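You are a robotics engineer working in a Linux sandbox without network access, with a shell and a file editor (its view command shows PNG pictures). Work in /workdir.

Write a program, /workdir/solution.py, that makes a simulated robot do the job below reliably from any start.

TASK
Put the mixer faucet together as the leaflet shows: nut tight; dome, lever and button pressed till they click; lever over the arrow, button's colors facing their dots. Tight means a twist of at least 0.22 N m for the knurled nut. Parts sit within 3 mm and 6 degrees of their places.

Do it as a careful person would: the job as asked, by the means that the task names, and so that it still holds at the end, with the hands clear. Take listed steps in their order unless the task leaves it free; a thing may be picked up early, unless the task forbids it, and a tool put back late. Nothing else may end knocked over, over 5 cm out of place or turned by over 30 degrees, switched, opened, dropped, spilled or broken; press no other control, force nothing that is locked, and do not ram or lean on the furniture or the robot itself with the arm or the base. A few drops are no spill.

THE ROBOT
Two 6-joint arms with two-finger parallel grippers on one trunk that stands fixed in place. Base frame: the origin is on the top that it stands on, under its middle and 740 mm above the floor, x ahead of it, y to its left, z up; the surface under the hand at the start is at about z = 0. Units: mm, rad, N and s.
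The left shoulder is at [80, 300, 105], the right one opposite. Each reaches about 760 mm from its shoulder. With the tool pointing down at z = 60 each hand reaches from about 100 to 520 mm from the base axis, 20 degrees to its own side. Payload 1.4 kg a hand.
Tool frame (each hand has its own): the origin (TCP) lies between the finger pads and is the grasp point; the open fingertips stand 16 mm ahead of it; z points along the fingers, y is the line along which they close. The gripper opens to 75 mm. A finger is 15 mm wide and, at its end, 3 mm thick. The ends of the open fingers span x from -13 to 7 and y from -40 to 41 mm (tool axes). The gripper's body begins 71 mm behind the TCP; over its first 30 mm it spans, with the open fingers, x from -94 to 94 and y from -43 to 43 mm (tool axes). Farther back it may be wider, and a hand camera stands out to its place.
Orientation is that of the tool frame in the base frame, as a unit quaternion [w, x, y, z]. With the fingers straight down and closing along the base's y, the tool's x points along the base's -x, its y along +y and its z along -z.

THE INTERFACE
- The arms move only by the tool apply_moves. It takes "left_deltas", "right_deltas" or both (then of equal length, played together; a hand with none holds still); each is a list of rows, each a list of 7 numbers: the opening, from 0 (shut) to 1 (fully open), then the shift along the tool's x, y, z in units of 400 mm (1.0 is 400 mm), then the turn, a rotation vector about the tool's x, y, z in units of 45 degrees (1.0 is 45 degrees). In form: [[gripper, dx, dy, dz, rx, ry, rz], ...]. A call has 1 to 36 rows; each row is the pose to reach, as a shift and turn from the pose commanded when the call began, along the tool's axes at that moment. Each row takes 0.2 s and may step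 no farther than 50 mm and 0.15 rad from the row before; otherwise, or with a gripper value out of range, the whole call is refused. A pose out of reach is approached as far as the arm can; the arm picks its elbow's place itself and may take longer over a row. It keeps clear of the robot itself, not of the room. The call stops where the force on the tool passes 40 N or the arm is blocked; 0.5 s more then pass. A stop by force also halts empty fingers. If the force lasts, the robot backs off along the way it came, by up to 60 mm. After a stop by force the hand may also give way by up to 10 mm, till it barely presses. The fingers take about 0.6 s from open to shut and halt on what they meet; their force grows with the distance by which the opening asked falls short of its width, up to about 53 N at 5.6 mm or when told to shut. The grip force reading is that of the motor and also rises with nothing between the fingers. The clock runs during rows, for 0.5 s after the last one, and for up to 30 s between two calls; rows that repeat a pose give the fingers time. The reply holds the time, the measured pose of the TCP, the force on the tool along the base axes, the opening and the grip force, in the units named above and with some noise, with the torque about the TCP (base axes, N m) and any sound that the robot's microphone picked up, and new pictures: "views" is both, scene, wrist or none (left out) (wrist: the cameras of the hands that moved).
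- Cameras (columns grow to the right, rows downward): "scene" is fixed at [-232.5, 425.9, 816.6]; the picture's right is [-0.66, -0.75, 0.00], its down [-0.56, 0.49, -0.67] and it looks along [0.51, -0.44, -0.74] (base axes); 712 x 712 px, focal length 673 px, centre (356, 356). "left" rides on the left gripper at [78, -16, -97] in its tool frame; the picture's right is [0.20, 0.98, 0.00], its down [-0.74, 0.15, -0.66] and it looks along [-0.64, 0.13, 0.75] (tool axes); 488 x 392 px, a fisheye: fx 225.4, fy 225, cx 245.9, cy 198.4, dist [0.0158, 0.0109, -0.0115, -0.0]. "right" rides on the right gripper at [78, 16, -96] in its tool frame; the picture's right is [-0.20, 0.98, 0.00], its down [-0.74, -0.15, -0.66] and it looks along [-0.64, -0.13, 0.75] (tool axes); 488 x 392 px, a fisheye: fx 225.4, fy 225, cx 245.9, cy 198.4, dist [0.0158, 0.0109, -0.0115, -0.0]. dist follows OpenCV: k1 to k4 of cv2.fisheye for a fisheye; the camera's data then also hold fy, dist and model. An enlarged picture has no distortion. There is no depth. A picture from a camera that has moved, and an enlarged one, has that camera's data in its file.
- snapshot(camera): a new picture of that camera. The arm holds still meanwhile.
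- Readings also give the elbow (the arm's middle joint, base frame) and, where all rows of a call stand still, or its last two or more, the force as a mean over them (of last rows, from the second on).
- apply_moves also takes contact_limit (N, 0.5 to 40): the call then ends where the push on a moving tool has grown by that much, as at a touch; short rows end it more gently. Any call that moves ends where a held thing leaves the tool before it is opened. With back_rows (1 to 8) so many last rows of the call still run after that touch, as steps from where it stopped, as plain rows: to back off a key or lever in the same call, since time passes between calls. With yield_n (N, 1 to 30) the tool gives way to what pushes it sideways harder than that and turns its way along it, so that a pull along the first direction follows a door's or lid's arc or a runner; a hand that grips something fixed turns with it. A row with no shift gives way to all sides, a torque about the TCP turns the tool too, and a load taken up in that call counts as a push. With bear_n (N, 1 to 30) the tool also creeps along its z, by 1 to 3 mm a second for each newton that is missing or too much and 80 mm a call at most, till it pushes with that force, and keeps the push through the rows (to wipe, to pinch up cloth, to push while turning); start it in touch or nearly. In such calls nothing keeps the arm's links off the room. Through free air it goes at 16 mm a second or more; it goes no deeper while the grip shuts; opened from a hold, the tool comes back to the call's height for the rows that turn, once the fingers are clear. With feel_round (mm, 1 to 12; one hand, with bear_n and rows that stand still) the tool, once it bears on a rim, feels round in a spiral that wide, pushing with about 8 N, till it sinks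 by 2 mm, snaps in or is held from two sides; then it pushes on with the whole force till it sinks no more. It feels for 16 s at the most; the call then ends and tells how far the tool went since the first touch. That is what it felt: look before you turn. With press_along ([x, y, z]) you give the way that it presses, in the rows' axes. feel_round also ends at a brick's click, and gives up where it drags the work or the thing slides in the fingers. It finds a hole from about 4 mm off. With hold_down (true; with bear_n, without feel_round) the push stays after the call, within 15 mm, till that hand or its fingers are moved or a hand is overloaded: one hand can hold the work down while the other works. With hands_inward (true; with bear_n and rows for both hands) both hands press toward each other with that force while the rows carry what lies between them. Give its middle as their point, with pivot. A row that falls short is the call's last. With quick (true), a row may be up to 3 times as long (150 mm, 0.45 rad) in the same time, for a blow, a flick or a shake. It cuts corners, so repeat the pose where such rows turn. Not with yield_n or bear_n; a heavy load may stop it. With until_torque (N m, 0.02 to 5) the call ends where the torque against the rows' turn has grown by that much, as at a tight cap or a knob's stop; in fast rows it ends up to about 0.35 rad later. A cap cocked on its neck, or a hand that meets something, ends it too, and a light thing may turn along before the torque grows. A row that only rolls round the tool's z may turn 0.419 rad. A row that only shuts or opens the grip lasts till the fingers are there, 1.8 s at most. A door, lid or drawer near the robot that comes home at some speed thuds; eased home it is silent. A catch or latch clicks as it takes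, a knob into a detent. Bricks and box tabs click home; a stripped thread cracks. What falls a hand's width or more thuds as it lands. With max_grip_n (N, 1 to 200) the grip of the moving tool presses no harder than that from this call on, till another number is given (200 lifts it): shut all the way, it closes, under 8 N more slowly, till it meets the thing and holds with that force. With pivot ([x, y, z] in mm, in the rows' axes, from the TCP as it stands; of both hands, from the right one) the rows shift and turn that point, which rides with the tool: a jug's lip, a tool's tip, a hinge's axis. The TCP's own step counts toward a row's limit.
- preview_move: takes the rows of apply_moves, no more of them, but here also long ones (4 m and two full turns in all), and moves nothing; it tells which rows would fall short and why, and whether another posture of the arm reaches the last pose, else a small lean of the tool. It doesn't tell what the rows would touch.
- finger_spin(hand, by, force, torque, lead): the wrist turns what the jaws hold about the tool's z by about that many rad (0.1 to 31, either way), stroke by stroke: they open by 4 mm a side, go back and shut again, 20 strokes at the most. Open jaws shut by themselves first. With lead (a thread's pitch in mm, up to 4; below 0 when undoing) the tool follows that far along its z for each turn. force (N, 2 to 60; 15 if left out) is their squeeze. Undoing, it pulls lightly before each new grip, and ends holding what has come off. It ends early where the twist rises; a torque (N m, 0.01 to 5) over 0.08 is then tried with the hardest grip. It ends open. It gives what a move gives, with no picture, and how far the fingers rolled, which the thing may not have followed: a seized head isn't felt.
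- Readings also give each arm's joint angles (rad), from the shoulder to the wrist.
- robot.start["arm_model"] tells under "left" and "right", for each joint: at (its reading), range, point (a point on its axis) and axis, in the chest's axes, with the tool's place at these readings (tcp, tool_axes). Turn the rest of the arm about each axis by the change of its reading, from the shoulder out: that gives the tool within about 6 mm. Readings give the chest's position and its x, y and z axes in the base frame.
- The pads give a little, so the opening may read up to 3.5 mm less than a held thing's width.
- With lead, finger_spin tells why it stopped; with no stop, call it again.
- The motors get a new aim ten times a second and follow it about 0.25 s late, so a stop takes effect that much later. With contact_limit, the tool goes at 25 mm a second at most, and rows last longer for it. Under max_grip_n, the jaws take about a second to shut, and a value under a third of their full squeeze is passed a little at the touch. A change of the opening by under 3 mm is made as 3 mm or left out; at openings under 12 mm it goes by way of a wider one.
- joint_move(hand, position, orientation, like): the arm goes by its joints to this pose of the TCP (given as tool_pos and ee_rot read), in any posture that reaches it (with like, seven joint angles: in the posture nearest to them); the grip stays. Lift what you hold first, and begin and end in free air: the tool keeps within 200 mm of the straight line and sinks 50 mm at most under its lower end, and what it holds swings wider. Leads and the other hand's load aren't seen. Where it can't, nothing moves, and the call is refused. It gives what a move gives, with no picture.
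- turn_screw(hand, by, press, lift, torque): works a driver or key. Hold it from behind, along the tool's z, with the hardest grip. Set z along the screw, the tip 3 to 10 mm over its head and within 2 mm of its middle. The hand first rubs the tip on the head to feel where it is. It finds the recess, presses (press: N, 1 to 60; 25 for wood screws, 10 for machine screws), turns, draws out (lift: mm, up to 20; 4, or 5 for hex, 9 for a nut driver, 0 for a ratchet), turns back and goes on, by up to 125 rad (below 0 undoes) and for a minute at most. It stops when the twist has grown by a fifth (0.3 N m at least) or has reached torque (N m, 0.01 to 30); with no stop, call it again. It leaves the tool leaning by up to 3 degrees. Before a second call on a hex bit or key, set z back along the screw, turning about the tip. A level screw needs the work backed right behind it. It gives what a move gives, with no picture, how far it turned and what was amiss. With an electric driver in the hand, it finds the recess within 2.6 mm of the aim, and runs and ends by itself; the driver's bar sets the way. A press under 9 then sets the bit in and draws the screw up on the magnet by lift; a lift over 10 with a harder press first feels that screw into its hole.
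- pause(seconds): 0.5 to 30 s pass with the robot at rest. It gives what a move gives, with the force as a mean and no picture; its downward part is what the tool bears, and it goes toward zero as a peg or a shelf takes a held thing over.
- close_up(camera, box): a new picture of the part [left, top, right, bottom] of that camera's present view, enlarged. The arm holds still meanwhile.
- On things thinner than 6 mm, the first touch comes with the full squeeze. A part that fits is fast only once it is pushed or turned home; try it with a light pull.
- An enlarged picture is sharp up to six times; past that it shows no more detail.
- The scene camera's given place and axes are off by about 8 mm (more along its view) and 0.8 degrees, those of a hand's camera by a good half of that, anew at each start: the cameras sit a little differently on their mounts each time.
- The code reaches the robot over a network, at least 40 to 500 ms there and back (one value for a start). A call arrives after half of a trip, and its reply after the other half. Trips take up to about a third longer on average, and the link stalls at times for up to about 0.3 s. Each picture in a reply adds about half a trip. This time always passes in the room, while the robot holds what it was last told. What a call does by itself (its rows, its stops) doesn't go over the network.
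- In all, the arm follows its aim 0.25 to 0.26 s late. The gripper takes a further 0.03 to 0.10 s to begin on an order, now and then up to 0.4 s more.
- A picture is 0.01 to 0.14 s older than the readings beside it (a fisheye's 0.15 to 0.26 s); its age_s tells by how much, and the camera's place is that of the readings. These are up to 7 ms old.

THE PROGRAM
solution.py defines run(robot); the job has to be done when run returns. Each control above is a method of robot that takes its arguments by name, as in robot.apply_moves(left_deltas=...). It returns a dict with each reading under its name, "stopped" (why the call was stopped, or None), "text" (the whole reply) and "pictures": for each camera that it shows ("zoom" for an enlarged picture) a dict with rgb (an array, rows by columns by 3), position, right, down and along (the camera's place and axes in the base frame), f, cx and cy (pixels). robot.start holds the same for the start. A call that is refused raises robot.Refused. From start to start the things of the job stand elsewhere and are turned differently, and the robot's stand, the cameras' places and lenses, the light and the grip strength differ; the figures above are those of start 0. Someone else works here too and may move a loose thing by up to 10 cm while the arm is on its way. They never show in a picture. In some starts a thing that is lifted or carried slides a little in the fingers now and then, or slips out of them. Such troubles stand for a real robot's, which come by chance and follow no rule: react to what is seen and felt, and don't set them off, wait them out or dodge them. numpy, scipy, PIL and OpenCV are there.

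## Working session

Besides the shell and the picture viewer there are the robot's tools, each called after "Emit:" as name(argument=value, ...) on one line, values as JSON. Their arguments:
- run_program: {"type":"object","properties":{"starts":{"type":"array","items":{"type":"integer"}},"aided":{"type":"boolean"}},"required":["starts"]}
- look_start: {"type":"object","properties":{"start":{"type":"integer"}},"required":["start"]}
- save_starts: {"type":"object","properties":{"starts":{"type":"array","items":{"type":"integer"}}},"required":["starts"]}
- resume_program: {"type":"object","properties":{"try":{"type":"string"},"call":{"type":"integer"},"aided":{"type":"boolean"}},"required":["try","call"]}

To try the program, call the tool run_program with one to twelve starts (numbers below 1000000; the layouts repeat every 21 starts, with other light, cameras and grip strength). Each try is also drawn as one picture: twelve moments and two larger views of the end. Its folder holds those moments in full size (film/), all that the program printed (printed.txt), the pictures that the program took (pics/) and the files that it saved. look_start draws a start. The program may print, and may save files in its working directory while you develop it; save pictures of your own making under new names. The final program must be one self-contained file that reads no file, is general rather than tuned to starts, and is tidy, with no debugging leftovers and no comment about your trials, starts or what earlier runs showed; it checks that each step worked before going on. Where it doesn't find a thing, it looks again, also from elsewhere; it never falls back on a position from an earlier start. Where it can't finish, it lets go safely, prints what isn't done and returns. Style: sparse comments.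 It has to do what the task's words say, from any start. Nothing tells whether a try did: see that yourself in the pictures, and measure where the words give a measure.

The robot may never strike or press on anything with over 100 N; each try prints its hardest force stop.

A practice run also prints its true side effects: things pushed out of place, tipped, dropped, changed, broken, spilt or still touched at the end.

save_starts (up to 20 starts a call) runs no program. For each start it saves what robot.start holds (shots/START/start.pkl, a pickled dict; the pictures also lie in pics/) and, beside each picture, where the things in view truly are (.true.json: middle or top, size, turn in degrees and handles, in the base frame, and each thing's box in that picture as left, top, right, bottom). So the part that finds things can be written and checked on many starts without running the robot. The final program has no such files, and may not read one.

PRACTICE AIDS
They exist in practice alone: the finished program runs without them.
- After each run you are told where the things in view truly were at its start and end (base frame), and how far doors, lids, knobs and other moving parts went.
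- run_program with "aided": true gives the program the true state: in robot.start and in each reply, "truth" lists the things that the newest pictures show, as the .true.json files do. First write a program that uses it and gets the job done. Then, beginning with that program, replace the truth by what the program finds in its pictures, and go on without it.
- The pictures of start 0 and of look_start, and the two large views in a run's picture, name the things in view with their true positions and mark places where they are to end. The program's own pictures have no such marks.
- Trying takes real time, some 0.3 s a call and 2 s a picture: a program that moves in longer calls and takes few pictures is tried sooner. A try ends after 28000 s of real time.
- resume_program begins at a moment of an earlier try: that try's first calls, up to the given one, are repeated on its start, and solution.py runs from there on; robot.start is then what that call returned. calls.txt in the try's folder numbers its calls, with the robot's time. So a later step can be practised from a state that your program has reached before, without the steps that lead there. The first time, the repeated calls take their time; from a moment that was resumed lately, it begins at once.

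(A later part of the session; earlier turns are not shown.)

```bash
cd /workdir; cat src/e_cell.py; cat dev/harness.py dev/full.py dev/k1.py; cat log.sh brief.sh
```

```text
# ---------------------------------------------------------------- planning

LIFT, MARGIN = 70.0, 22.0
RISES = np.array([0, 12, 35, LIFT])
UNSEEN = 130.0  # how high a thing that is not yet found may stand


def grasps(part):
    """Tool poses in the part's frame, and what speaks against each. A round part gets those of one azimuth only."""
    rank, lean = np.reshape(np.meshgrid(range(len(part.grips)), rad(range(-34, 80, 7))), (2, -1))
    poses = fingertips(0, lean, 8 * lean - 6.5 * np.sign(lean), np.take(part.grips, rank.astype(int)))
    dislike = 0.6 * rank + ((lean - rad(20)) / rad(25)) ** 2
    if part.fallen and part.waists:
        waist, lean = np.reshape(np.meshgrid(part.waists, rad(range(-180, 180, 8))), (2, -1))
        poses, dislike = shift(0, 0, waist) @ leaning(0, lean) @ shift(0, 0, min(part.width / 4, 6) - 16), 0 * lean
    azimuths = rad(range(0, 360, 10) if part.keyed else [0])
    poses = (shift(part.grip_x, 0, 0) @ turn(0, 0, azimuths)[:, None] @ poses).reshape(-1, 4, 4)
    balls = hand(part.width + 4, 0)
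    free = (part.shape.distance(at(poses, balls[:, :3]), balls[:, 3] + 5) - balls[:, 3]).min(1) > 0.5
    return poses[free], np.tile(dislike, len(azimuths))[free]


def spread(edges, places):
    """Least costs of getting to each place and each hold, from given costs at places. Edges: by arm, place and grasp."""
    for _ in range(4):
        holds = (places[:, None] + edges).min(1, keepdims=True)
        places = np.minimum(places, (holds + edges).min((0, 2)))
    return places[:, None], holds


class Cell:
    """What stands where, and how the arms get round it."""

    def __init__(self, arms):
        self.arms, self.parts, self.trays = arms, kit(), []
        self.block = Thing("block", BLOCK, np.eye(4))
        self.dice = np.random.default_rng(0)

    def other(self, arm):
        return self.arms[arm is self.arms[0]]

    def things(self, skip=None):
        held = [arm.load for arm in self.arms]
        return [self.block] + self.trays + [p for p in self.parts if p.pose is not None and p not in held and p is not skip]

    def floor(self, points):
        inside = [(abs(at(inv(tray.pose), points) - tray.shape.middle) < tray.shape.half)[..., :2].all(-1) for tray in self.trays]
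        return FLOOR * np.any(inside + [np.zeros(points.shape[:-1], bool)], axis=0)

    def distances(self, arm, points, radii, skip=None, parked=True):
        """Least distances of sets of balls to the leaflet's zone, the robot, each thing and the wall."""
        other = self.other(arm)
        frames = other.frames(other.parking() if parked and not other.load else other.motors)
        solids = [(LEAFLET_ZONE, np.eye(4)), (MAST, arm.stand), (PLINTH, shift(*arm.base)), (PLINTH, shift(*other.base)),
                  (UPPER_ARM, frames[1]), (FOREARM, frames[2]), (HAND, frames[-1])]
        solids += [(thing.shape, thing.pose) for thing in self.things(skip)]
        return np.stack([shape.gap(T, points, radii) for shape, T in solids] + [(points[..., 1] - radii - WALL).min(-1)], -1)

    def gaps(self, arm, motors, opening, skip=None, parked=True):
        """As distances, for the arm and its load; then to its own upper arm and to the table. The fingers close on skip."""
        frames, balls = arm.frames(motors), hand(opening, arm.side)
        if skip:
            closed = hand(skip.width, arm.side)
            balls = np.r_[balls, closed[closed[:, 2] > -40]]
        if arm.load and arm.load is not skip:
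            balls = np.r_[balls, np.pad(at(arm.hold, arm.load.shape.skin), ((0, 0), (0, 1)))]
        points, radii = at(frames[-1], balls[:, :3]), balls[:, 3]
        links_ = np.concatenate([at(frames[2], np.linspace([0, 0, 30], [245, 0, 60], 5)), frames[4][..., None, :3, 3]], -2)
        rest = self.distances(arm, np.concatenate([points, links_], -2), np.r_[radii, [42] * 6], skip, parked)
        ground = FLOOR if all(part.pose is not None for part in self.parts) else UNSEEN
        height = points[..., 2] - radii - ground + np.interp(balls[:, 2], [-30, 16], [0, 12])
        return np.concatenate([rest, vector(UPPER_ARM.gap(frames[1], points, radii), height.min(-1))], -1)

    def strain(self, arm, part, poses, grips, rises):
        """What the floor and the arm's reach have against grasps on the part in these poses; inf if they rule one out."""
        tools = poses @ grips
        floor = np.minimum(at(poses, part.shape.skin)[..., 2].min(-1), FLOOR + 1)
        corners = [(x, side * part.width / 2, z) for x, z in ((-6, 16), (6, 16), (-96, -58), (100, -88)) for side in (1, -1)]
        ok = at(tools, corners)[..., 2].min(-1) > floor - 1
        slack = np.zeros(ok.shape)
        if ok.any():
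            slack[ok] = room(arm.motors_for(raised(tools[ok][:, None], rises[[0, -1]]))).min(-1)
        return np.where(slack > 0.06, 1.5 * np.exp((0.06 - slack) / 0.1) + 4 * tools[..., 2, 1] ** 2, np.inf)

    def risk(self, arm, part, poses, grips, rises):
        """What the things around have against each pair of a pose and a grasp, with the hand coming from above."""
        motors = np.nan_to_num(arm.motors_for(raised((poses @ grips)[:, None], rises)))
        balls = hand(part.opening, arm.side)
        own = part.shape.gap(poses[:, None], at(arm.tool_at(motors), balls[:, :3]), balls[:, 3])
        gaps = np.c_[self.gaps(arm, motors, part.opening, part).min(1), own.min(1)]
        risk = 6 * np.exp(-np.maximum(gaps[:, 1:], 0) / 2.2).sum(1) + np.maximum(10 - gaps[:, 0], 0) / 12
        return np.where(gaps[:, 1:].min(1) > 0.5, risk, np.inf)

    def effort(self, arm, part, poses, grips):
        """Strain and risk together, by pose and grasp."""
        cost = self.strain(arm, part, poses[:, None], grips, RISES)
        pairs = np.argwhere(np.isfinite(cost))
        for first in range(0, len(pairs), 400):
            p, g = pairs[first:first + 400].T
            cost[p, g] += self.risk(arm, part, poses[p], grips[g], RISES)
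        return cost

    def choose(self, part, poses, grips, dislike):
        """The arm and grasp that suit the part in all these poses, or None."""
        costs = [self.effort(arm, part, poses, grips).max(0) + dislike + norm(arm.base - part.pose[:3, 3]) / 200
                 + self.dice.uniform(0, 0.2, len(grips)) for arm in self.arms]
        index, grip = np.unravel_index(np.argmin(costs), np.shape(costs))
        return (self.arms[index], grips[grip]) if np.isfinite(costs).any() else None

    def free_spots(self, part, attitude):
        """Poses in which the part could be set down."""
        grid = np.stack(np.meshgrid(np.arange(-170, 70, 15), np.arange(-420, 421, 15), [0]), -1).reshape(-1, 3)
        grid = grid[self.distances(self.arms[0], grid[:, None] + 9 * UP, np.array([40]), part).min(-1) > 5]
        wishes = np.array([part.pose[:3, 3], [-125, 0, 0], [-40, 140, 0], [-40, -140, 0]])
        spots = grid[np.unique(norm(grid[:, None] - wishes, axis=-1).argmin(0))]
        yaws = rad(range(0, 360, 20) if part.keyed or tilt(attitude) > 0.1 else [0])
        poses = part.resting(*spots.T[:2, :, None], yaws, self.floor(spots)[:, None], attitude).reshape(-1, 4, 4)
        poses = poses[self.distances(self.arms[0], at(poses, part.shape.skin), np.zeros(1), part).min(-1) > 12]
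        return poses[np.ptp(self.floor(at(poses, part.shape.skin)), axis=1) == 0]

    def ways_up(self, part):
        """Poses that take a fallen part a quarter turn toward standing, and what speaks against each. It may tip the rest of the way."""
        rests = part.rests[:1] if tilt(part.pose) < rad(125) else [rest for rest in part.rests if abs(rest[2, 2]) < 0.3]
        ways = [(T, tip / 8) for rest in rests for tip in (0, 12, 24)
                for T in self.free_spots(part, rest @ turn(*rad(tip) * unit(np.cross(part.pose[2, :3], rest[2, :3]))))]
        return np.reshape([T for T, _ in ways], (-1, 4, 4)), np.array([penalty for _, penalty in ways])

    def plan(self, part, targets, penalties, above):
        """Gives the arm and grasp that move the part, and its next pose: one of the targets, or a stop on the way."""
        plans = []
        for roundabout, (rank, spare) in itertools.product((False, True), enumerate(SPARES)):
            part.opening = part.width + spare
            stops = self.free_spots(part, pose(part.pose[:3, :3], 0) if part.fallen else part.rests[0]) if roundabout else targets[:0]
            cost, *plan = self.cheapest(part, targets, penalties, above, stops)
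            plans.append((cost + 2.5 * rank, part.opening, plan))
            self.cost, part.opening, plan = min(plans, key=lambda p: p[0])
            if self.cost < 8:
                break
        if not np.isfinite(self.cost):
            raise Trouble(f"no hand can move the {part.name}")
        return plan

    def cheapest(self, part, targets, penalties, above, stops):
        """Searches the graph of places and holds. The risk of a link is worked out only once it lies on a promising way."""
        grips, dislike = grasps(part)
        holders = [arm for arm in self.arms if arm.load]
        if holders:
            grips, dislike = np.r_[[inv(holders[0].hold)], grips], np.r_[0, dislike]
        places = np.r_[[part.pose], targets, stops][:, None] @ turn(0, 0, rad([0] if part.keyed else range(0, 360, 10)))
        rises = np.array([RISES] + [[0, 15, above / 2, above]] * len(targets) + [RISES] * len(stops))
        start, end = np.full((2, len(places)), np.inf)
        start[0], end[1:len(targets) + 1] = 0, penalties
        # Links are indexed by arm, place, the round part's turn about its axis, and grasp.
        cost = np.array([[self.strain(arm, part, poses[:, None], grips, heights) for poses, heights in zip(places, rises)] for arm in self.arms])
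        cost += (dislike + 1) / 2 + self.dice.uniform(0, 0.02, cost.shape)
        for T in part.failed_grasps:
            cost[:, 0] += 5 * np.exp(-(norm(rotvec(inv(T) @ places[0][:, None] @ grips), axis=-1) / 0.3) ** 2)
        known, refusals = np.isinf(cost), 0
        if holders:
            cost[:, 0], known[:, 0] = np.inf, True
            cost[self.arms.index(holders[0]), 0, 0, 0] = 0
        while True:
            (to_place, to_hold), (from_place, from_hold) = (spread(cost.min(2), ends) for ends in (start, end))
            if np.isinf(from_place[0, 0]):
                return (np.inf,)
            through = cost + np.minimum(to_place + from_hold, to_hold + from_place)[:, :, None]
            through[:, 0] -= 2
            links_ = np.argwhere(~known & (through < from_place[0, 0] + 1))
            links_ = links_[np.argsort(through[tuple(links_.T)])[:400]]
            if len(links_) and through[tuple(links_[0])] < from_place[0, 0] + 1e-6:
                for a, arm in enumerate(self.arms):
                    _, p, t, g = links_[links_[:, 0] == a].T
                    if len(p):
                        cost[a, p, t, g] += self.risk(arm, part, places[p, t], grips[g], rises[p])
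                known[tuple(links_.T)] = True
                continue
            a, spin, g = np.unravel_index((cost[:, 0] + from_hold).argmin(), cost[:, 0].shape)
            p, t = np.unravel_index((cost[a, 1:, :, g] + from_place[1:]).argmin(), cost[a, 1:, :, g].shape)
            refused = [(a, *place, g) for place in [(0, spin), (p + 1, t)][len(holders):]
                       if refusals < 80 and not self.arms[a].allows(places[place] @ grips[g])]
            if not refused:
                relabel = inv(part.pose) @ places[0, spin]
                return from_place[0, 0], self.arms[a], relabel @ grips[g], places[p + 1, t] @ inv(relabel)
            cost[refused[0]], refusals = np.inf, refusals + 1

    def viewpoint(self, arm, point, distance, elevation, radius, skip=None):
        """What speaks against the best place for looking at a point, and its joint angles."""
        azimuth, lean, roll, up, across, far = self.dice.uniform([-2.6, -0.6, -0.5, 0.42, -0.3, 0.95], [2.6, 1.2, 0.5, 0.62, 0.3, 1.4], (2500, 6)).T
        cameras = leaning(arm.azimuth(point) + azimuth, lean) @ turn(roll, 0, 0) @ arm.mount
        ways = (cameras[:, :3, :3] @ unit(vector(across, -up, 1))[..., None])[..., 0]
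        cameras[:, :3, 3] = point - ways * (distance * far)[:, None]
        motors = arm.motors_for(cameras @ inv(arm.mount))
        cost = 4 * abs(np.arcsin(-ways[:, 2]) - elevation) + 4 * (far - 1) + 0.25 * norm(motors - arm.motors, axis=1) + abs(across)
        best = np.argsort(np.where(room(motors) > 0.1, cost, np.inf))[:250]
        best = best[room(motors[best]) > 0.1]
        if not len(best):
            return np.inf, None
        along = np.linspace(0.1, 0.8, 15)
        rays = cameras[best, None, :3, 3] + ways[best, None] * (distance * far[best, None] * along)[..., None]
        sight = np.minimum(self.distances(arm, rays, radius * along, skip)[:, 1:].min(1),
                           UPPER_ARM.gap(arm.frames(motors[best])[1], rays, radius * along))
        cost = cost[best] + np.maximum(-sight, 0) / radius * 4 + np.where(self.gaps(arm, motors[best], arm.opening).min(1) > MARGIN, 0, np.inf)
        return cost.min(), motors[best[cost.argmin()]]

    def route(self, arm, goal):
        """Joint angles to pass on the way to the goal."""
        if room(goal) < 0:
            raise Trouble(f"out of the {arm.name} arm's reach")
        opening = max(arm.opening, arm.width)
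        ends = np.array([arm.motors, goal])
        end_gaps, end_tools = self.gaps(arm, ends, opening, parked=False), arm.tool_at(ends)
        lifts = np.clip(arm.motors_for(raised(end_tools[:, None], np.array([30, 75]))), LOW + 0.05, HIGH - 0.05)

        def clear(a, b):
            motors = np.linspace(a, b, int(norm((b - a) * [40, 40, 30, 20, 20, 10])) + 3)
            away = norm(arm.tool_at(motors)[:, None, :3, 3] - end_tools[:, :3, 3], axis=-1)
            need = np.minimum((end_gaps - 3 + 0.1 * away[..., None]).min(1), margin)
            return (self.gaps(arm, motors, opening, parked=False) >= need).all()

        for margin in (MARGIN, MARGIN / 2, 4):
            starts, goals = ([end] + [q for q in high if room(q) > 0 and clear(end, q)] for end, high in zip(ends, lifts))
            for a, b in itertools.product(starts, goals):
                if clear(a, b):
                    return [a, b, goal]
            share, spread = self.dice.uniform(-0.15, 1.15, (2, 600, 1)).clip(0, 1)
            vias = a + share * (b - a) + spread * (self.dice.normal(size=(600, 6)) * 0.4 + [0, -0.4, -0.1, 0, 0, 0])
            vias = vias[room(vias) > 0.1]
            vias = vias[self.gaps(arm, vias, opening, parked=False).min(1) > margin + 5]
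            early, late = [], []
            for via in vias[np.argsort(norm((vias[:, None] - ends) * [2, 2, 2, 1, 1, 0.5], axis=-1).sum(1))][:80]:
                leaves, arrives = clear(a, via), clear(via, b)
                if leaves and arrives:
                    return [a, via, b, goal]
                early += [via] * int(leaves)
                late += [via] * int(arrives)
            for first, second in itertools.product(early[:8], late[:8]):
                if clear(first, second):
                    return [a, first, second, b, goal]
        raise Trouble(f"the {arm.name} arm finds no way")


"""dev only: checkpoints, truth, pictures"""
import pickle, glob, os, time, sys, io, resource
import sol
from sol import *
np.set_printoptions(precision=2,suppress=True,linewidth=190)
ST=int(os.getcwd().split('start')[-1].split('_')[0]) if 'start' in os.getcwd() else -1
class Proxy:
    def __init__(s,robot): s.r=robot; s.start=robot.start; s.Refused=robot.Refused; s.n=0; s.t=robot.start['time_s']; s.t0=time.time(); s.truth=robot.start.get('truth'); s.pics=0; s.nt=0; s.wait=0
    def __getattr__(s,k):
        f=getattr(s.r,k)
        def g(**kw):
            t=time.time(); r=f(**kw); s.wait+=time.time()-t; s.n+=1; s.t=r.get('time_s',s.t); s.last=r; s.nt=s.n if 'time_s' in r else s.nt
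            if r.get('pictures'): s.pics+=1
            if r.get('truth'): s.truth=r['truth']
            if k in ('apply_moves','finger_spin','pause'):
                ex=[l for l in r['text'].split('\n') if not l.startswith(('time_s','left_','right_','chest','stops so far')) and 'joints allow' not in l]
                if ex: print('   [%d]'%s.n,' | '.join(ex)[:300])
            return r
        return g
class P(pickle.Pickler):
    def persistent_id(s,o):
        if isinstance(o,Proxy): return 'robot'
        if isinstance(o,Shape):
            for k,v in vars(sol).items():
                if v is o: return k
            for i,v in enumerate(TRAYS):
                if v is o: return 'TRAYS%d'%i
def unp(path,robot):
    class U(pickle.Unpickler):
        def persistent_load(s,k): return robot if k=='robot' else TRAYS[int(k[5:])] if k.startswith('TRAYS') else getattr(sol,k)
    return U(open(path,'rb')).load()
def save(job,label=''):
    r=job.robot; print(f'== CKPT call {r.nt} t={r.t} real={time.time()-r.t0:.0f} wait={r.wait:.0f} pics={r.pics} rss={resource.getrusage(0).ru_maxrss>>10} {label}')
    P(open(f'ck_{r.t:.1f}.pkl','wb')).dump((r.n,job))
def restore(robot):
    if robot.t==0: return None
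    f=sorted(glob.glob(f'/workdir/runs/*_start{ST}/ck_{robot.t:.1f}.pkl'))[-1]; robot.n,job=unp(f,robot); print('restored',f)
    for p,q in zip(job.parts,kit()):
        for k,v in vars(q).items():
            if k!='pose' and (k not in STATE or not hasattr(p,k)): setattr(p,k,v)
    for p in job.done:
        if p.shape is SPOUT: p.grip_x,p.width,p.opening,p.grips=OUTLET,25,40,(88,94)
    return job
STATE=()
NAMES={'foot ring':'foot ring','lower glide ring':'glide ring','upper glide ring':'glide ring','spout':'swivel spout','cartridge':'valve cartridge','nut':'knurled nut','dome':'dome cover','lever':'faucet lever','button':'hot and cold button'}
def all_truth(st):
    import json
    T={}
    for s in range(st%21,42,21):
        for f in glob.glob(f'/workdir/shots/{s}/pics/*.true.json'):
            for t in json.load(open(f))['things']: T[(t['name'],tuple(t['centre']))]=t
        if T: break
    return list(T.values())
def seed(cell,truth):
    b=np.array([t for t in truth if t['name']=='faucet block'][0]['centre'])*[1,1,0]; used=[]
    for p in cell.parts:
        c=[t for t in truth if t['name']==NAMES[p.name] and t not in used]
        if not c: print('no truth',p.name); continue
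        t=c[0]; used.append(t); R=turn(0,0,rad(t['yaw']+90))@turn(0,-rad(t['tilt']),0)
        if p.shape is SPOUT and t['tilt']==80: R=pose(Rotation.from_matrix([[0,.16,.99],[-.96,-.26,.04],[.26,-.95,.16]]).as_matrix(),0)
        p.pose=shift(*(t['centre']-b))@R@shift(*-p.shape.middle)
    cell.trays=[Thing('tray',TRAYS[int(t['size'][2]<50)],shift(*(t['centre']-b)[:2],0)@turn(0,0,rad(t['yaw']+90))) for t in truth if t['name']=='parts tray' and t['size'][0]>200]
    cell.ground=FLOOR
def pp(T): return f"{T[:3,3]} yaw {np.degrees(heading(T)):.1f} tilt {np.degrees(tilt(T)):.1f}"
def draw(v,items,z=2):
    im=cv2.resize(v.rgb,None,fx=z,fy=z,interpolation=cv2.INTER_CUBIC)
    for shape,T in items:
        for u in v.pixel(at(T,shape.edges(at(inv(T),v.eye))[0])):
            if abs(u).max()<3000: cv2.circle(im,tuple(np.round((u+.5)*z-.5).astype(int).tolist()),2,(0,255,0),-1)
    return im
def pack(v): return dict(rgb=v.rgb,f=v.f,cx=v.centre[0]+.5,cy=v.centre[1]+.5,camera=v.camera,free=v.free>0)
def unpack(d):
    v=View(d,d['camera']); v.free=d['free'].astype(np.float32); return v
class Fake:
    def __init__(s,st): s.start=pickle.load(open(f'/workdir/shots/{st}/start.pkl','rb'))
def offline(st):
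    job=Job(Fake(st)); T=all_truth(st); seed(job.cell,T); b=[t for t in T if t['name']=='faucet block'][0]['centre']
    for a in job.arms: a.stand=shift(-b[0],-b[1],0); a.motors=a.aim=a.parking()
    return job
def note(label,part,view,T,score):
    n=len(glob.glob('v_*.jpg')); print(f'  {label} #{n} {part.name}: {pp(T)} score {score:.2f}')
    cv2.imwrite(f'v_{n:03}_{label}.jpg',draw(view,[(part.shape,T)])[...,::-1]); pickle.dump((label,part.name,pack(view),T,score),open(f'v_{n:03}.pkl','wb'))
sol.note=note; sol.pp=pp
if ST>=0: sys.stdout=open('log.txt','w',buffering=1)
STATE=('last_seen','loose','opening','failed_grasps','leeway')
View.__getstate__=lambda s:{k:({} if k=='edge_maps' else v) for k,v in vars(s).items()}
def note_trays(job):
    c=Cell(job.arms)
    try: seed(c,all_truth(ST))
    except Exception: pass
    for t in job.cell.trays: print('  tray',pp(t.pose),[pp(u.pose) for u in c.trays if u.shape is t.shape][:1])
    pickle.dump([(pack(v),None) for v in job.views],open('tiles.pkl','wb'))
def checkpoint(job,label):
    if label=='found':
        c=Cell(job.arms)
        try:
            seed(c,all_truth(ST))
            for p in job.parts:
                q=min([q for q in c.parts if q.shape is p.shape and q.pose is not None],key=lambda q:norm(q.middle()-p.middle()))
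                print(f'  err {p.name:17}',p.middle()-q.middle(),'yaw',np.degrees(wrap(heading(p.pose)-heading(q.pose))).round()*p.keyed,'tilt',np.degrees(tilt(p.pose)).round(),np.degrees(tilt(q.pose)).round())
        except Exception as e: print('no truth',e)
    if label.startswith('done') and job.robot.truth: print('  truth',[(t['name'][-8:],t['centre'],t['yaw'],t['tilt']) for t in job.robot.truth if t['name'] in (NAMES[job.done[-1].name],'faucet block')])
    save(job,label)
sol.note_trays=note_trays; sol.checkpoint=checkpoint
from harness import *
def run(robot):
    robot=Proxy(robot); job=restore(robot)
    if not job: sol.run(robot); print('END',robot.t,time.time()-robot.t0); return
    job.block=job.cell.block; job.views=getattr(job,'views',[])
    try:
        for p in job.parts:
            if p.pose is None and p.last_seen is None: job.find(p)
        for p in job.parts[len(job.done):]:
            job.mount(p); job.done.append(p); checkpoint(job,'done '+p.name)
            if p.shape is SPOUT: p.grip_x,p.width,p.opening,p.grips=OUTLET,25,40,(88,94)
        for p in job.parts:
            if p.shape in (SPOUT,LEVER): job.mount(p)
        print('The faucet is assembled.')
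    except (Trouble,Missing) as e: print('Stopped',e)
    job.retire()
"""kinematic dry run: ideal robot, vision replaced by belief"""
from harness import *
import io, contextlib, traceback
class Ideal:
    class Refused(Exception): pass
    def __init__(s,job): s.job=job; s.t=0; s.turn=0; s.truth=None
    def preview_move(s,**k): return {'text':'every row is in reach'}
    def apply_moves(s,left_deltas=None,right_deltas=None,**o):
        arm=s.job.arms[left_deltas is None]; rows=np.array(left_deltas or right_deltas); s.t+=.2*len(rows)+.8
        P=twist(np.c_[rows[:,4:]*np.pi/4,rows[:,1:4]*400].T); D=inv(np.r_[np.eye(4)[None],P[:-1]])@P
        assert norm(D[:,:3,3],axis=1).max()<50 and norm(rotvec(D),axis=1).max()<.15,(norm(D[:,:3,3],axis=1).max(),norm(rotvec(D),axis=1).max())
        T=links(arm.side,arm.aim)[-1]@P[-1]; q=joints(arm.side,T); q=q if np.isfinite(q).all() else arm.aim; stop=None
        w=rows[-1,0]*75
        if w==0 and getattr(s,'part',None): w=s.part.width-1
        if 'until_torque' in o:
            s.turn+=.14*len(rows)
            if s.turn>19: stop='the torque grew'
        n=arm.name
        return {n+'_joint angles':np.insert(q,2,0),n+'_tool_pos':T[:3,3],n+'_grip_width':w,n+'_ft_force':[0,0,0],n+'_wrist_torque':[0,0,0],'text':'heard: snap' if s.pressing else '','stopped':stop}
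def settle(job,p):
    if p.pose is not None: return
    T=p.last_seen; r=max(p.rests,key=lambda r:r[2,:3]@T[2,:3]); c=np.cross(r[2,:3],T[2,:3]); a=np.arcsin(norm(c))
    if abs(T[2,2])<.35 and abs(r[2,2])<.3 and p.shape in (BUTTON,CARTRIDGE,NUT): a=0
    p.pose=p.resting(*T[:2,3],0,job.cell.floor(T[:3,3]),pose(T[:3,:3],0)@turn(*a*unit(c)))
def dry(st,verbose=False,spin=0):
    job=offline(st); r=job.robot=Ideal(job); r.pressing=False; job.block=job.cell.block
    for a in job.arms: a.robot=r; a.look=lambda *a,**k:None
    for p in job.parts:
        if p.pose is None: p.pose=p.resting(-120,100,0,0,p.rests[0])
    sol.note=lambda *a:None; sol.checkpoint=lambda *a:None
    job.sight_block=lambda arm:job.block.pose
    job.sharpen=lambda part,views,g,d:(np.reshape(g,(-1,4,4))[0],.8)
    job.check_hold=lambda arm:0
    def inspect(part):
        size=norm(part.shape.half); job.turn_to(part.middle(),size,170+size,rad(32),skip=part)
        part.pose=at_height(job.block.pose,part.seat+(part.drop if part.loose else 0))@turn(0,0,heading(part.pose))
        if spin and part in job.done and not getattr(part,'spun',0): part.spun=1; part.pose=part.pose@turn(0,0,spin)
        return True
    job.inspect=inspect; job.find_block=job.calibrate=lambda:None; job.find=lambda p:settle(job,p)
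    adv=job.advance; pr=job.press; ch=job.cell.choose
    def advance(p): r.part=p; return adv(p)
    def press(p):
        r.pressing=True
        try: return pr(p)
        finally: r.pressing=False
    def choose(part,*a):
        c=ch(part,*a)
        print('choose',part.name,c and (c[0].name,np.degrees(np.arcsin(-c[1][2,0])).round(),at(c[1],[0,0,16]).round())); return c
    job.advance=advance; job.press=press; job.cell.choose=choose
    out=io.StringIO(); t=time.time()
    with contextlib.redirect_stdout(out):
        try: job.assemble(); job.retire(); print('OK')
        except Exception: print(traceback.format_exc())
    print('start',st,'sim',round(r.t),'cpu',round(time.time()-t),'rss',resource.getrusage(0).ru_maxrss>>10)
    print('\n'.join('   '+l for l in out.getvalue().splitlines() if verbose or not l.startswith(('  grasp','  trim','  settle','    ','  push','  stroke'))),flush=True)
if __name__=='__main__':
    for st in sys.argv[1:]: dry(int(st),spin=.2)
cut -c1-${2:-150} /workdir/runs/$1/log.txt
#!/bin/bash
# brief.sh run [from] : log without the detail lines
grep -v "^    slide\|^    wiggle\|^  push\|^   slip\|^   moved\|^  pre \|^  grasp\|^  settle\|^  hand\|^  trim\|^  find\|^  tray\|^  err\|^  stroke\|^  truth" /workdir/runs/$1/log.txt | cut -c1-${2:-140}
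```

```bash
cd /workdir; grep -n "done lever" runs/033_start5/log.txt runs/033_start1/log.txt runs/033_start3/log.txt runs/033_start14/log.txt; sed -n '/done lever/,$p' runs/033_start5/log.txt | cut -c1-160 | head -70
```

```text
runs/033_start5/log.txt:264:== CKPT call 551 t=1065.7 real=1171 wait=985 pics=126 rss=546 done lever
runs/033_start1/log.txt:254:== CKPT call 511 t=1193.8 real=1255 wait=1087 pics=116 rss=506 done lever
runs/033_start3/log.txt:252:== CKPT call 529 t=1079.9 real=1164 wait=975 pics=127 rss=517 done lever
runs/033_start14/log.txt:259:== CKPT call 582 t=1182.6 real=1255 wait=1060 pics=129 rss=554 done lever
== CKPT call 551 t=1065.7 real=1171 wait=985 pics=126 rss=546 done lever
button right 4.1 spare 15 h 11.0 [  0.   0. 168.] yaw 0.0 tilt 0.0 lean 29.0
  pre #72 button: [-141.98 -213.41   -0.25] yaw 25.6 tilt 0.5 score 0.89
  pre #73 button: [-141.47 -213.07   -0.57] yaw 25.9 tilt 0.3 score 0.92
  pre #74 button: [-141.76 -211.66   -0.9 ] yaw 25.3 tilt 0.3 score 0.97
  grasp miss [0.78 0.17 0.57] width 13.5 [ 0.4 -1.9  3.4]
   slip 0.89 0.89 [-0.41 -0.75  0.44] [0.02 0.43 0.92]
  hand #75 button: [  2.98  -0.32 191.75] yaw -4.3 tilt 2.1 score 0.89
   moved in hand [ 1.49  0.44 -0.3 ] [-0.6  -2.42 -4.39]
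== CKPT call 567 t=1089.5 real=1189 wait=1000 pics=130 rss=546 hover button
  trim [-0.03  0.33 -0.63]
   slip 0.93 0.92 [-0.06 -0.11  0.07] [ 0.02 -0.06 -0.21]
  hand #76 button: [  1.23   2.15 182.13] yaw 1.2 tilt 0.6 score 0.92
   moved in hand [ 0.4   0.45 -0.26] [0.11 0.08 1.  ]
  settle [-0.01 -0.42  0.26] [ -0.05  -0.09 177.26] yaw -0.3 tilt 0.2
    slide 171.3 [ -0.39  -0.19 173.93] yaw -0.3 tilt 0.1 [1.1 0.3 1.2]
    slide 169.0 [  0.23   0.47 171.91] yaw 0.2 tilt 0.2 [0.5 1.  2.5]
  seat #77 button: [  0.65   0.18 172.44] yaw 0.6 tilt 11.1 score 0.49
  seat #78 button: [  0.17   2.45 169.83] yaw -2.5 tilt 4.4 score 0.41
  seat #79 button: [  0.13   2.61 169.8 ] yaw 6.7 tilt 3.5 score 0.39
button right 4.1 spare 15 h 11.0 [  0.   0. 168.] yaw 0.0 tilt 0.0 lean 29.0
  pre #80 button: [ -4.33  -2.11 172.02] yaw -21.1 tilt 12.5 score 0.33
button: the button is no longer there
  seat #81 button: [ -0.9    0.07 168.8 ] yaw -2.5 tilt 8.0 score 0.35
  seat #82 button: [  0.09  -0.36 173.73] yaw -25.3 tilt 11.2 score 0.37
  seat #83 button: [  1.04   0.97 170.57] yaw 15.8 tilt 9.8 score 0.34
no truth foot ring
  tray [ 19.36 303.95   0.04] yaw -0.4 tilt 0.0 ['[ 20. 305.   0.] yaw 0.0 tilt 0.0']
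  tray [  10.35 -287.29    0.2 ] yaw 0.6 tilt 0.1 ['[   5. -285.    0.] yaw 0.0 tilt 0.0']
  seat #84 button: [  0.18  -0.63 173.03] yaw -144.7 tilt 10.5 score 0.30
  seat #85 button: [ -0.04   0.62 167.07] yaw 170.0 tilt 7.0 score 0.37
  seat #86 button: [ -0.35   0.96 167.96] yaw 48.4 tilt 7.1 score 0.34
no truth foot ring
  tray [ 17.44 305.06  -0.19] yaw -0.3 tilt 0.1 ['[ 20. 305.   0.] yaw 0.0 tilt 0.0']
  tray [  10.2  -286.3     0.17] yaw 0.9 tilt 0.1 ['[   5. -285.    0.] yaw 0.0 tilt 0.0']
  seat #87 button: [  1.29   2.43 168.47] yaw 1.7 tilt 1.2 score 0.36
  seat #88 button: [  0.44   0.33 169.2 ] yaw 88.7 tilt 11.8 score 0.34
  seat #89 button: [ -0.39   2.95 170.66] yaw 5.6 tilt 1.5 score 0.41
no truth foot ring
  tray [ 21.1  305.63  -0.58] yaw -0.1 tilt 0.1 ['[ 20. 305.   0.] yaw 0.0 tilt 0.0']
  tray [   9.68 -288.14   -0.29] yaw -0.1 tilt 0.1 ['[   5. -285.    0.] yaw 0.0 tilt 0.0']
  seat #90 button: [  1.67  -0.7  171.09] yaw -126.7 tilt 2.0 score 0.29
  seat #91 button: [  0.53  -0.46 174.29] yaw -31.1 tilt 18.1 score 0.43
  seat #92 button: [ -0.3   -0.61 175.17] yaw -14.5 tilt 14.2 score 0.35
Stopped: the button is not found. Not mounted: button
END 1467.7 1451.5351169109344
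```

```bash
cd /workdir; sed -n '/done lever/,$p' runs/033_start1/log.txt | cut -c1-160 | head -120
```

```text
== CKPT call 511 t=1193.8 real=1255 wait=1087 pics=116 rss=506 done lever
button right 5.5 spare 15 h 10.0 [  0.   0. 168.] yaw 0.0 tilt 0.0 lean 22.0
  pre #64 button: [ -68.81 -409.37    6.16] yaw 140.9 tilt 1.4 score 0.93
  pre #65 button: [ -66.58 -408.26    6.06] yaw 142.1 tilt 0.7 score 0.90
  pre #66 button: [ -67.62 -409.41    5.28] yaw 141.6 tilt 0.4 score 0.91
  grasp miss [-0.72  0.34 -0.81] width 13.5 [0.5 0.2 1.1]
   slip 0.97 0.98 [ 0.17  0.25 -0.22] [-0.12 -0.21 -0.23]
  hand #67 button: [  5.14   2.19 192.85] yaw -2.5 tilt 0.7 score 0.98
   moved in hand [ 3.4   3.33 -0.88] [ 0.86 -1.02 -1.65]
== CKPT call 528 t=1233.8 real=1284 wait=1113 pics=120 rss=506 hover button
  trim [-0.25  0.45  0.16]
   slip 0.96 0.98 [ 0.29  0.39 -0.34] [-0.08 -0.29 -0.34]
  hand #68 button: [ -0.15  -0.39 184.82] yaw -0.3 tilt 0.2 score 0.98
   moved in hand [ 0.05  0.26 -0.21] [-0.01 -0.18 -0.32]
  settle [-0.71 -0.07  0.15] [ -0.96   0.38 177.15] yaw 0.1 tilt 0.1
    slide 171.1 [  0.41   1.   172.03] yaw -0.1 tilt 0.0 [0.4 2.3 1.3]
    slide 169.0 [  0.45   1.25 171.64] yaw -0.1 tilt 0.6 [-0.9  1.3  1.8]
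  seat #69 button: [ -1.21  -0.46 170.26] yaw 11.9 tilt 10.4 score 0.51
  seat #70 button: [ -0.69  -0.09 169.74] yaw 7.1 tilt 12.1 score 0.46
  seat #71 button: [  0.1   -0.72 170.26] yaw 3.8 tilt 20.1 score 0.66
button left 5.2 spare 15 h 12.0 [  0.   0. 168.] yaw 0.0 tilt 0.0 lean 36.0
  pre #72 button: [  0.06  -0.85 170.02] yaw 0.9 tilt 22.5 score 0.92
  pre #73 button: [  0.51  -1.59 170.21] yaw 1.0 tilt 23.1 score 0.93
  pre #74 button: [  0.52  -1.36 169.97] yaw 1.5 tilt 22.5 score 0.97
  grasp miss [ 0.11 -0.06 -0.57] width 13.5 [-0.3  1.   2.5]
   slip 0.93 0.92 [ 0.06 -0.04 -0.02] [ 0.05 -0.09  0.05]
  hand #75 button: [  1.81   2.86 191.03] yaw 2.8 tilt 0.6 score 0.92
   moved in hand [ 1.63  0.71 -1.45] [-0.52  0.02  3.05]
== CKPT call 567 t=1300.8 real=1340 wait=1161 pics=132 rss=506 hover button
  trim [ 1.56  0.8  -0.71]
   slip 0.9 0.92 [ 0.33 -0.34 -0.15] [-0.02 -0.13  0.65]
  hand #76 button: [ -0.54  -0.12 186.86] yaw -0.6 tilt 0.3 score 0.92
   moved in hand [ 0.22 -0.21 -0.12] [-0.11  0.03 -0.49]
  settle [ 0.36  1.21 -1.73] [  1.92   2.01 175.27] yaw 0.0 tilt 0.1
    slide 169.3 [  2.29   0.08 171.01] yaw 0.0 tilt 0.1 [ 0.5 -1.3  2.1]
  seat #77 button: [  0.05   0.42 168.5 ] yaw -5.1 tilt 0.9 score 0.81
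  pre #78 button: [ -0.17  -0.33 168.67] yaw -4.7 tilt 0.2 score 0.76
  pre #79 button: [ -0.37  -0.52 169.14] yaw -3.5 tilt 0.7 score 0.79
  pre #80 button: [ -0.95  -0.76 169.37] yaw -4.2 tilt 1.1 score 0.85
   [596] heard: snap
  grasp miss [-0.06 -0.04  0.88] width 0.0 [0.9 0.3 0.4]
button: the fingers missed the button
  seat #81 button: [  0.44   0.71 167.72] yaw -6.9 tilt 3.6 score 0.74
  seat #82 button: [  0.57   0.39 167.75] yaw -7.9 tilt 3.3 score 0.74
  pre #83 button: [  1.35   0.59 167.31] yaw -6.8 tilt 6.8 score 0.67
  pre #84 button: [ -0.4    0.95 167.58] yaw -6.0 tilt 0.2 score 0.89
  pre #85 button: [ -0.01  -0.47 167.32] yaw -5.4 tilt 0.8 score 0.89
  grasp miss [ 0.54 -0.34 -1.48] width 13.5 [0.2 1.4 0.6]
  seat #86 button: [  0.6    0.22 167.93] yaw -0.2 tilt 4.2 score 0.71
  push 3 [ -4.31  -1.3  178.87] [-0.47  0.85  0.19] [1.1 0.8 2.9] 0.0
  push 7 [ -4.64  -1.67 178.17] [-0.41  0.92  0.26] [1.1 0.8 4.9] 0.0
  push 11 [ -5.03  -1.68 177.41] [-0.43  1.19  0.21] [1.  0.4 8.4] 0.0
  push 15 [ -6.45  -1.67 176.45] [-0.58  1.36  0.32] [ 1.4  0.6 11.8] 0.0
  push 19 [ -7.37  -2.67 175.5 ] [-0.62  1.64  0.42] [-0.2  0.7 16.2] 0.0
  push 23 [ -8.    -2.11 173.62] [-0.64  1.83  0.46] [ 0.7 -0.3 17.1] 0.0
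  push 27 [ -8.65  -2.7  169.6 ] [-1.14  2.6   0.5 ] [ 1.1  0.8 20.2] 0.0
  push 31 [ -9.68  -2.52 169.12] [-1.14  2.75  0.55] [ 0.7  1.6 23. ] 0.0
  push 35 [-10.26  -2.65 168.46] [-1.18  3.01  0.55] [ 1.9 -0.4 26.2] 0.0
  push 39 [-10.71  -2.68 167.49] [-1.26  3.17  0.58] [ 0.7  1.2 29.2] 0.0
  push 43 [-11.31  -2.18 167.19] [-1.18  3.23  0.63] [ 0.8  1.8 31.5] 0.0
  push 47 [-11.64  -2.7  166.51] [-1.25  3.32  0.63] [ 1.2  1.5 35.8] 0.0
The button does not click.
button right 6.8 spare 15 h 12.0 [  0.   0. 168.] yaw 0.0 tilt 0.0 lean 36.0
  pre #87 button: [  0.34   0.79 167.62] yaw 1.2 tilt 1.5 score 0.77
  pre #88 button: [  0.24  -0.44 167.95] yaw 1.2 tilt 0.5 score 0.89
  pre #89 button: [  0.84  -0.05 167.17] yaw 2.0 tilt 0.2 score 0.92
  grasp miss [ 0.41 -0.07  0.34] width 13.5 [0.1 1.  2.3]
   [656] heard: pop
   slip 0.92 0.91 [-0.3  -0.03  0.12] [-0.01 -0.09  0.08]
  hand #90 button: [  1.94   1.26 196.21] yaw -5.7 tilt 1.3 score 0.91
   moved in hand [ 1.14  0.41 -0.32] [ 0.75 -0.06 -5.7 ]
== CKPT call 657 t=1448.0 real=1461 wait=1263 pics=154 rss=506 hover button
  trim [ 0.54 -0.99 -0.05]
   slip 0.93 0.92 [-0.45 -0.05  0.16] [-0.05  0.12  0.11]
  hand #91 button: [  0.16  -0.57 185.34] yaw 0.1 tilt 0.9 score 0.92
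   moved in hand [-0.09 -0.19 -0.04] [-0.22 -0.03  0.28]
  settle [-0.24  0.39  0.07] [  0.3   -0.6  177.07] yaw 0.4 tilt 0.1
    slide 171.1 [  1.75  -1.16 173.15] yaw -0.1 tilt 0.4 [0.7 1.  0.7]
    slide 169.0 [  1.57  -0.77 172.31] yaw 0.0 tilt 0.7 [1.6 1.6 3.1]
    wiggle 0 [2. 0.] 6.0 [0. 0.] [  2.08  -1.23 167.9 ] yaw 0.1 tilt 0.6 [-1.7  0.6 -0.4]
  seat #92 button: [ -0.36   0.33 169.02] yaw 3.2 tilt 1.9 score 0.73
  push 3 [ -2.13  -1.96 180.26] [-0.4   0.45 -0.16] [1.6 0.1 2. ] 0.0
  push 7 [ -2.91  -1.88 179.3 ] [-0.4   0.74 -0.26] [1.6 0.6 5.2] 0.0
  push 11 [ -3.56  -3.16 177.67] [-0.65  0.9  -0.32] [1.5 0.5 8.6] 0.0
   [684] heard: snap
  push 15 [ -4.21  -2.39 176.2 ] [-0.63  1.13 -0.26] [1.2 0.2 9.7] 0.0
  seat #93 button: [  0.19   0.51 167.39] yaw 2.5 tilt 2.4 score 0.71
  truth [('d button', [315.0, -113.0, 174.0], -87.0, 0), ('et block', [315.0, -113.0, 61.0], -90.0, 0)]
== CKPT call 688 t=1492.2 real=1501 wait=1299 pics=161 rss=506 done button
  seat #94 spout: [ 0.38  1.44 49.64] yaw -0.7 tilt 2.7 score 0.73
  seat #95 lever: [  0.02  -0.87 143.6 ] yaw 0.5 tilt 1.2 score 0.56
  seat #96 lever: [ -0.3    0.2  143.71] yaw 1.8 tilt 0.5 score 0.56
  seat #97 lever: [ -0.41   0.24 143.74] yaw 1.6 tilt 0.5 score 0.56
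The faucet is assembled.
END 1539.1 1527.8882777690887
```

```bash
cd /workdir; for r in 033_start3 033_start14 032_start4; do echo $r; sed -n '/hover button/,$p' runs/$r/log.txt | cut -c1-160 | head -48; done
```

```text
033_start3
== CKPT call 565 t=1144.0 real=1214 wait=1014 pics=135 rss=517 hover button
  trim [ 0.89 -0.79 -0.5 ]
   slip 0.95 0.95 [-0.14 -0.03  0.08] [-0.05 -0.02 -0.2 ]
  hand #81 button: [  0.08  -0.54 187.03] yaw -1.5 tilt 0.1 score 0.95
   moved in hand [-0.42 -0.12  0.25] [ 0.2  0.1 -1.4]
  settle [ 0.48 -0.14 -0.65] [  1.37  -0.93 176.35] yaw 0.1 tilt 0.1
    slide 170.4 [  0.74  -0.94 171.12] yaw 0.1 tilt 0.6 [1.2 0.6 1.6]
  seat #82 button: [  0.31   0.06 168.06] yaw 3.0 tilt 2.4 score 0.68
  push 3 [ -2.21   0.48 179.71] [-0.2   0.47 -0.04] [-0.3  0.5  2.3] 0.0
  push 7 [ -2.42   0.24 179.06] [-0.45  0.57 -0.02] [-0.1  0.9  6.5] 0.0
   [595] heard: snap
  push 11 [ -2.58  -0.02 177.03] [-0.71  0.95 -0.02] [-0.4  0.6  9.4] 0.0
  seat #83 button: [  0.31   0.1  167.13] yaw 3.0 tilt 1.1 score 0.72
  truth [('d button', [315.0, -113.0, 174.0], -86.0, 0), ('et block', [315.0, -113.0, 61.0], -90.0, 0)]
== CKPT call 599 t=1184.7 real=1251 wait=1047 pics=142 rss=517 done button
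  seat #84 spout: [ 0.7   1.9  50.05] yaw -0.7 tilt 2.9 score 0.75
  seat #85 spout: [ 0.21  0.27 49.35] yaw -1.6 tilt 2.3 score 0.75
  seat #86 lever: [ -0.01  -0.96 143.64] yaw 1.0 tilt 1.0 score 0.69
The faucet is assembled.
END 1213.0 1270.26522564888
033_start14
== CKPT call 599 t=1216.0 real=1280 wait=1081 pics=133 rss=554 hover button
  trim [-1.32  0.22  2.27]
   slip 0.98 0.97 [-0.   -0.01  0.01] [ 0.06  0.01 -0.01]
  hand #77 button: [ -0.49  -0.08 182.99] yaw -0.9 tilt 0.9 score 0.97
   moved in hand [ 0.41  0.41 -0.36] [ 0.08 -0.1  -0.48]
  settle [ 0.3   0.31 -0.63] [ -1.02   0.53 176.37] yaw -0.1 tilt 0.1
    slide 170.4 [ -1.12   0.53 173.97] yaw -0.1 tilt 0.5 [0.2 2.8 1.7]
    wiggle 0 [2. 0.] 6.0 [0. 0.] [  2.2   -4.29 175.3 ] yaw -0.4 tilt 0.2 [-1.  -2.1 -1.8]
    wiggle 1 [-1.94  0.92] 4.6 [-0.46  1.35] [ -7.83   0.98 173.72] yaw 0.2 tilt 0.6 [ 0.  -1.6 -1.6]
    wiggle 2 [ 1.46 -1.78] 2.8 [0.92 1.4 ] [ -4.48  -1.25 173.58] yaw 0.2 tilt 0.9 [-0.7 -0.1  0.1]
    wiggle 3 [-0.6   2.38] 5.5 [2.3 1.3] [ -0.41   4.93 173.79] yaw 0.2 tilt 0.5 [-1.4 -2.3 -1.2]
    wiggle 4 [-0.51 -2.55] 3.8 [1.85 0.6 ] [ -2.28  -1.28 173.58] yaw -0.0 tilt 0.7 [-1.   1.1  1.5]
    wiggle 5 [1.64 2.21] 4.4 [1.99 0.29] [  0.04   2.31 174.54] yaw -0.1 tilt 0.5 [-1.2 -2.4 -1.9]
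    wiggle 6 [-2.56 -1.37] 4.5 [2.07 0.32] [ -4.26  -1.12 173.87] yaw 0.2 tilt 0.6 [2.4 1.4 3.8]
    wiggle 7 [3.05 0.15] 4.4 [2.19 0.31] [  3.1   -2.7  173.37] yaw -0.0 tilt 0.7 [-1.6 -1.  -1.4]
    wiggle 8 [-2.96  1.22] 4.0 [1.78 1.23] [ -1.37   0.04 173.81] yaw -0.2 tilt 0.8 [1.5 0.4 1.4]
    wiggle 9 [ 2.25 -2.48] 5.9 [0.9  1.65] [  1.65  -2.39 173.23] yaw 0.2 tilt 0.4 [0.3 2.  2.5]
    wiggle 10 [-1.02  3.35] 5.6 [0.69 1.69] [ -6.67   3.66 173.37] yaw 0.3 tilt 0.5 [-1.6 -1.6 -0.6]
    wiggle 11 [-0.53 -3.61] 4.1 [1.99 1.66] [ -2.4   -1.18 173.4 ] yaw 0.3 tilt 0.9 [-0.2  2.9  4. ]
    wiggle 12 [2.1  3.16] 5.4 [2.16 1.  ] [  1.16   3.31 172.88] yaw 0.2 tilt 0.8 [-1.4 -1.9 -1.3]
    wiggle 13 [-3.38 -2.04] 5.3 [2.04 1.02] [  0.23   1.77 168.06] yaw 0.1 tilt 0.9 [ 1.3  2.  -1.4]
  seat #78 button: [  0.6    1.04 168.42] yaw 3.1 tilt 0.6 score 0.79
  push 3 [ -0.92   0.81 181.02] [0.11 0.32 0.15] [ 1.2 -1.1  4.5] 0.0
  push 7 [ -1.49   0.66 179.97] [0.18 0.56 0.11] [0.1 0.2 5.5] 0.0
   [645] heard: snap
  push 11 [ -2.69   1.02 178.34] [0.25 0.87 0.17] [ 1.5 -1.9  7.9] 0.0
  seat #79 button: [  1.04  -0.27 167.08] yaw 4.9 tilt 1.8 score 0.79
  pre #80 button: [  0.61  -0.41 167.28] yaw 3.6 tilt 0.6 score 0.80
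  pre #81 button: [  1.16   1.3  167.85] yaw 3.1 tilt 0.1 score 0.88
  pre #82 button: [  0.88   0.95 167.91] yaw 4.0 tilt 0.2 score 0.95
  grasp miss [ 0.78 -0.21  0.24] width 13.6 [ 0.8 -0.2  0.7]
  seat #83 button: [  0.52   0.24 167.42] yaw -1.1 tilt 0.7 score 0.78
  truth [('d button', [315.0, 87.0, 174.0], -91.0, 0), ('et block', [315.0, 87.0, 61.0], -90.0, 0)]
== CKPT call 668 t=1318.6 real=1378 wait=1171 pics=145 rss=554 done button
  seat #84 spout: [-0.16  0.12 48.82] yaw 0.5 tilt 1.5 score 0.64
  seat #85 lever: [  0.29   0.44 143.99] yaw -1.3 tilt 0.6 score 0.71
The faucet is assembled.
END 1339.8 1391.1089541912079
032_start4
== CKPT call 593 t=1264.4 real=1870 wait=1159 pics=125 hover button
  trim [0.72 0.95 0.39]
   slip 0.97 0.96 [-0.06  0.08  0.07] [-0.07 -0.03  0.1 ]
  hand #72 button: [  0.51   0.01 187.57] yaw 0.8 tilt 0.1 score 0.96
   moved in hand [ 0.1  -0.15 -0.13] [ 0.07 -0.08  0.79]
  settle [-0.15  0.16 -0.56] [  0.57   1.11 176.44] yaw -0.0 tilt 0.2
    slide 170.4 [  0.66  -0.05 171.96] yaw -0.2 tilt 0.0 [ 0.6 -0.7  1.6]
    slide 168.0 [  0.54   0.03 167.78] yaw -0.3 tilt 0.5 [ 1.4 -1.6  2.1]
   [606] heard: snap
  seat #73 button: [  0.24   0.24 168.42] yaw -3.9 tilt 1.0 score 0.80
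  pre #74 button: [ -0.02  -0.11 168.62] yaw -4.4 tilt 0.6 score 0.81
  pre #75 button: [ -0.29   0.75 169.35] yaw -5.2 tilt 0.3 score 0.91
  pre #76 button: [ -0.06   2.19 169.4 ] yaw -4.9 tilt 0.7 score 0.94
  grasp miss [ 0.    0.26 -0.37] width 13.3 [-1.7  0.3 -0.7]
  seat #77 button: [  0.     0.39 168.63] yaw -0.8 tilt 0.8 score 0.82
  truth [('d button', [315.0, 88.0, 175.0], -91.0, 0), ('et block', [315.0, 87.0, 61.0], -90.0, 0)]
== CKPT call 629 t=1313.1 real=1933 wait=1216 pics=134 done button
  seat #78 spout: [-0.38 -1.01 49.83] yaw 3.3 tilt 2.1 score 0.67
  seat #79 lever: [  0.08   1.9  143.9 ] yaw -0.1 tilt 1.9 score 0.58
The faucet is assembled.
END 1335.1 1951.344111919403
```

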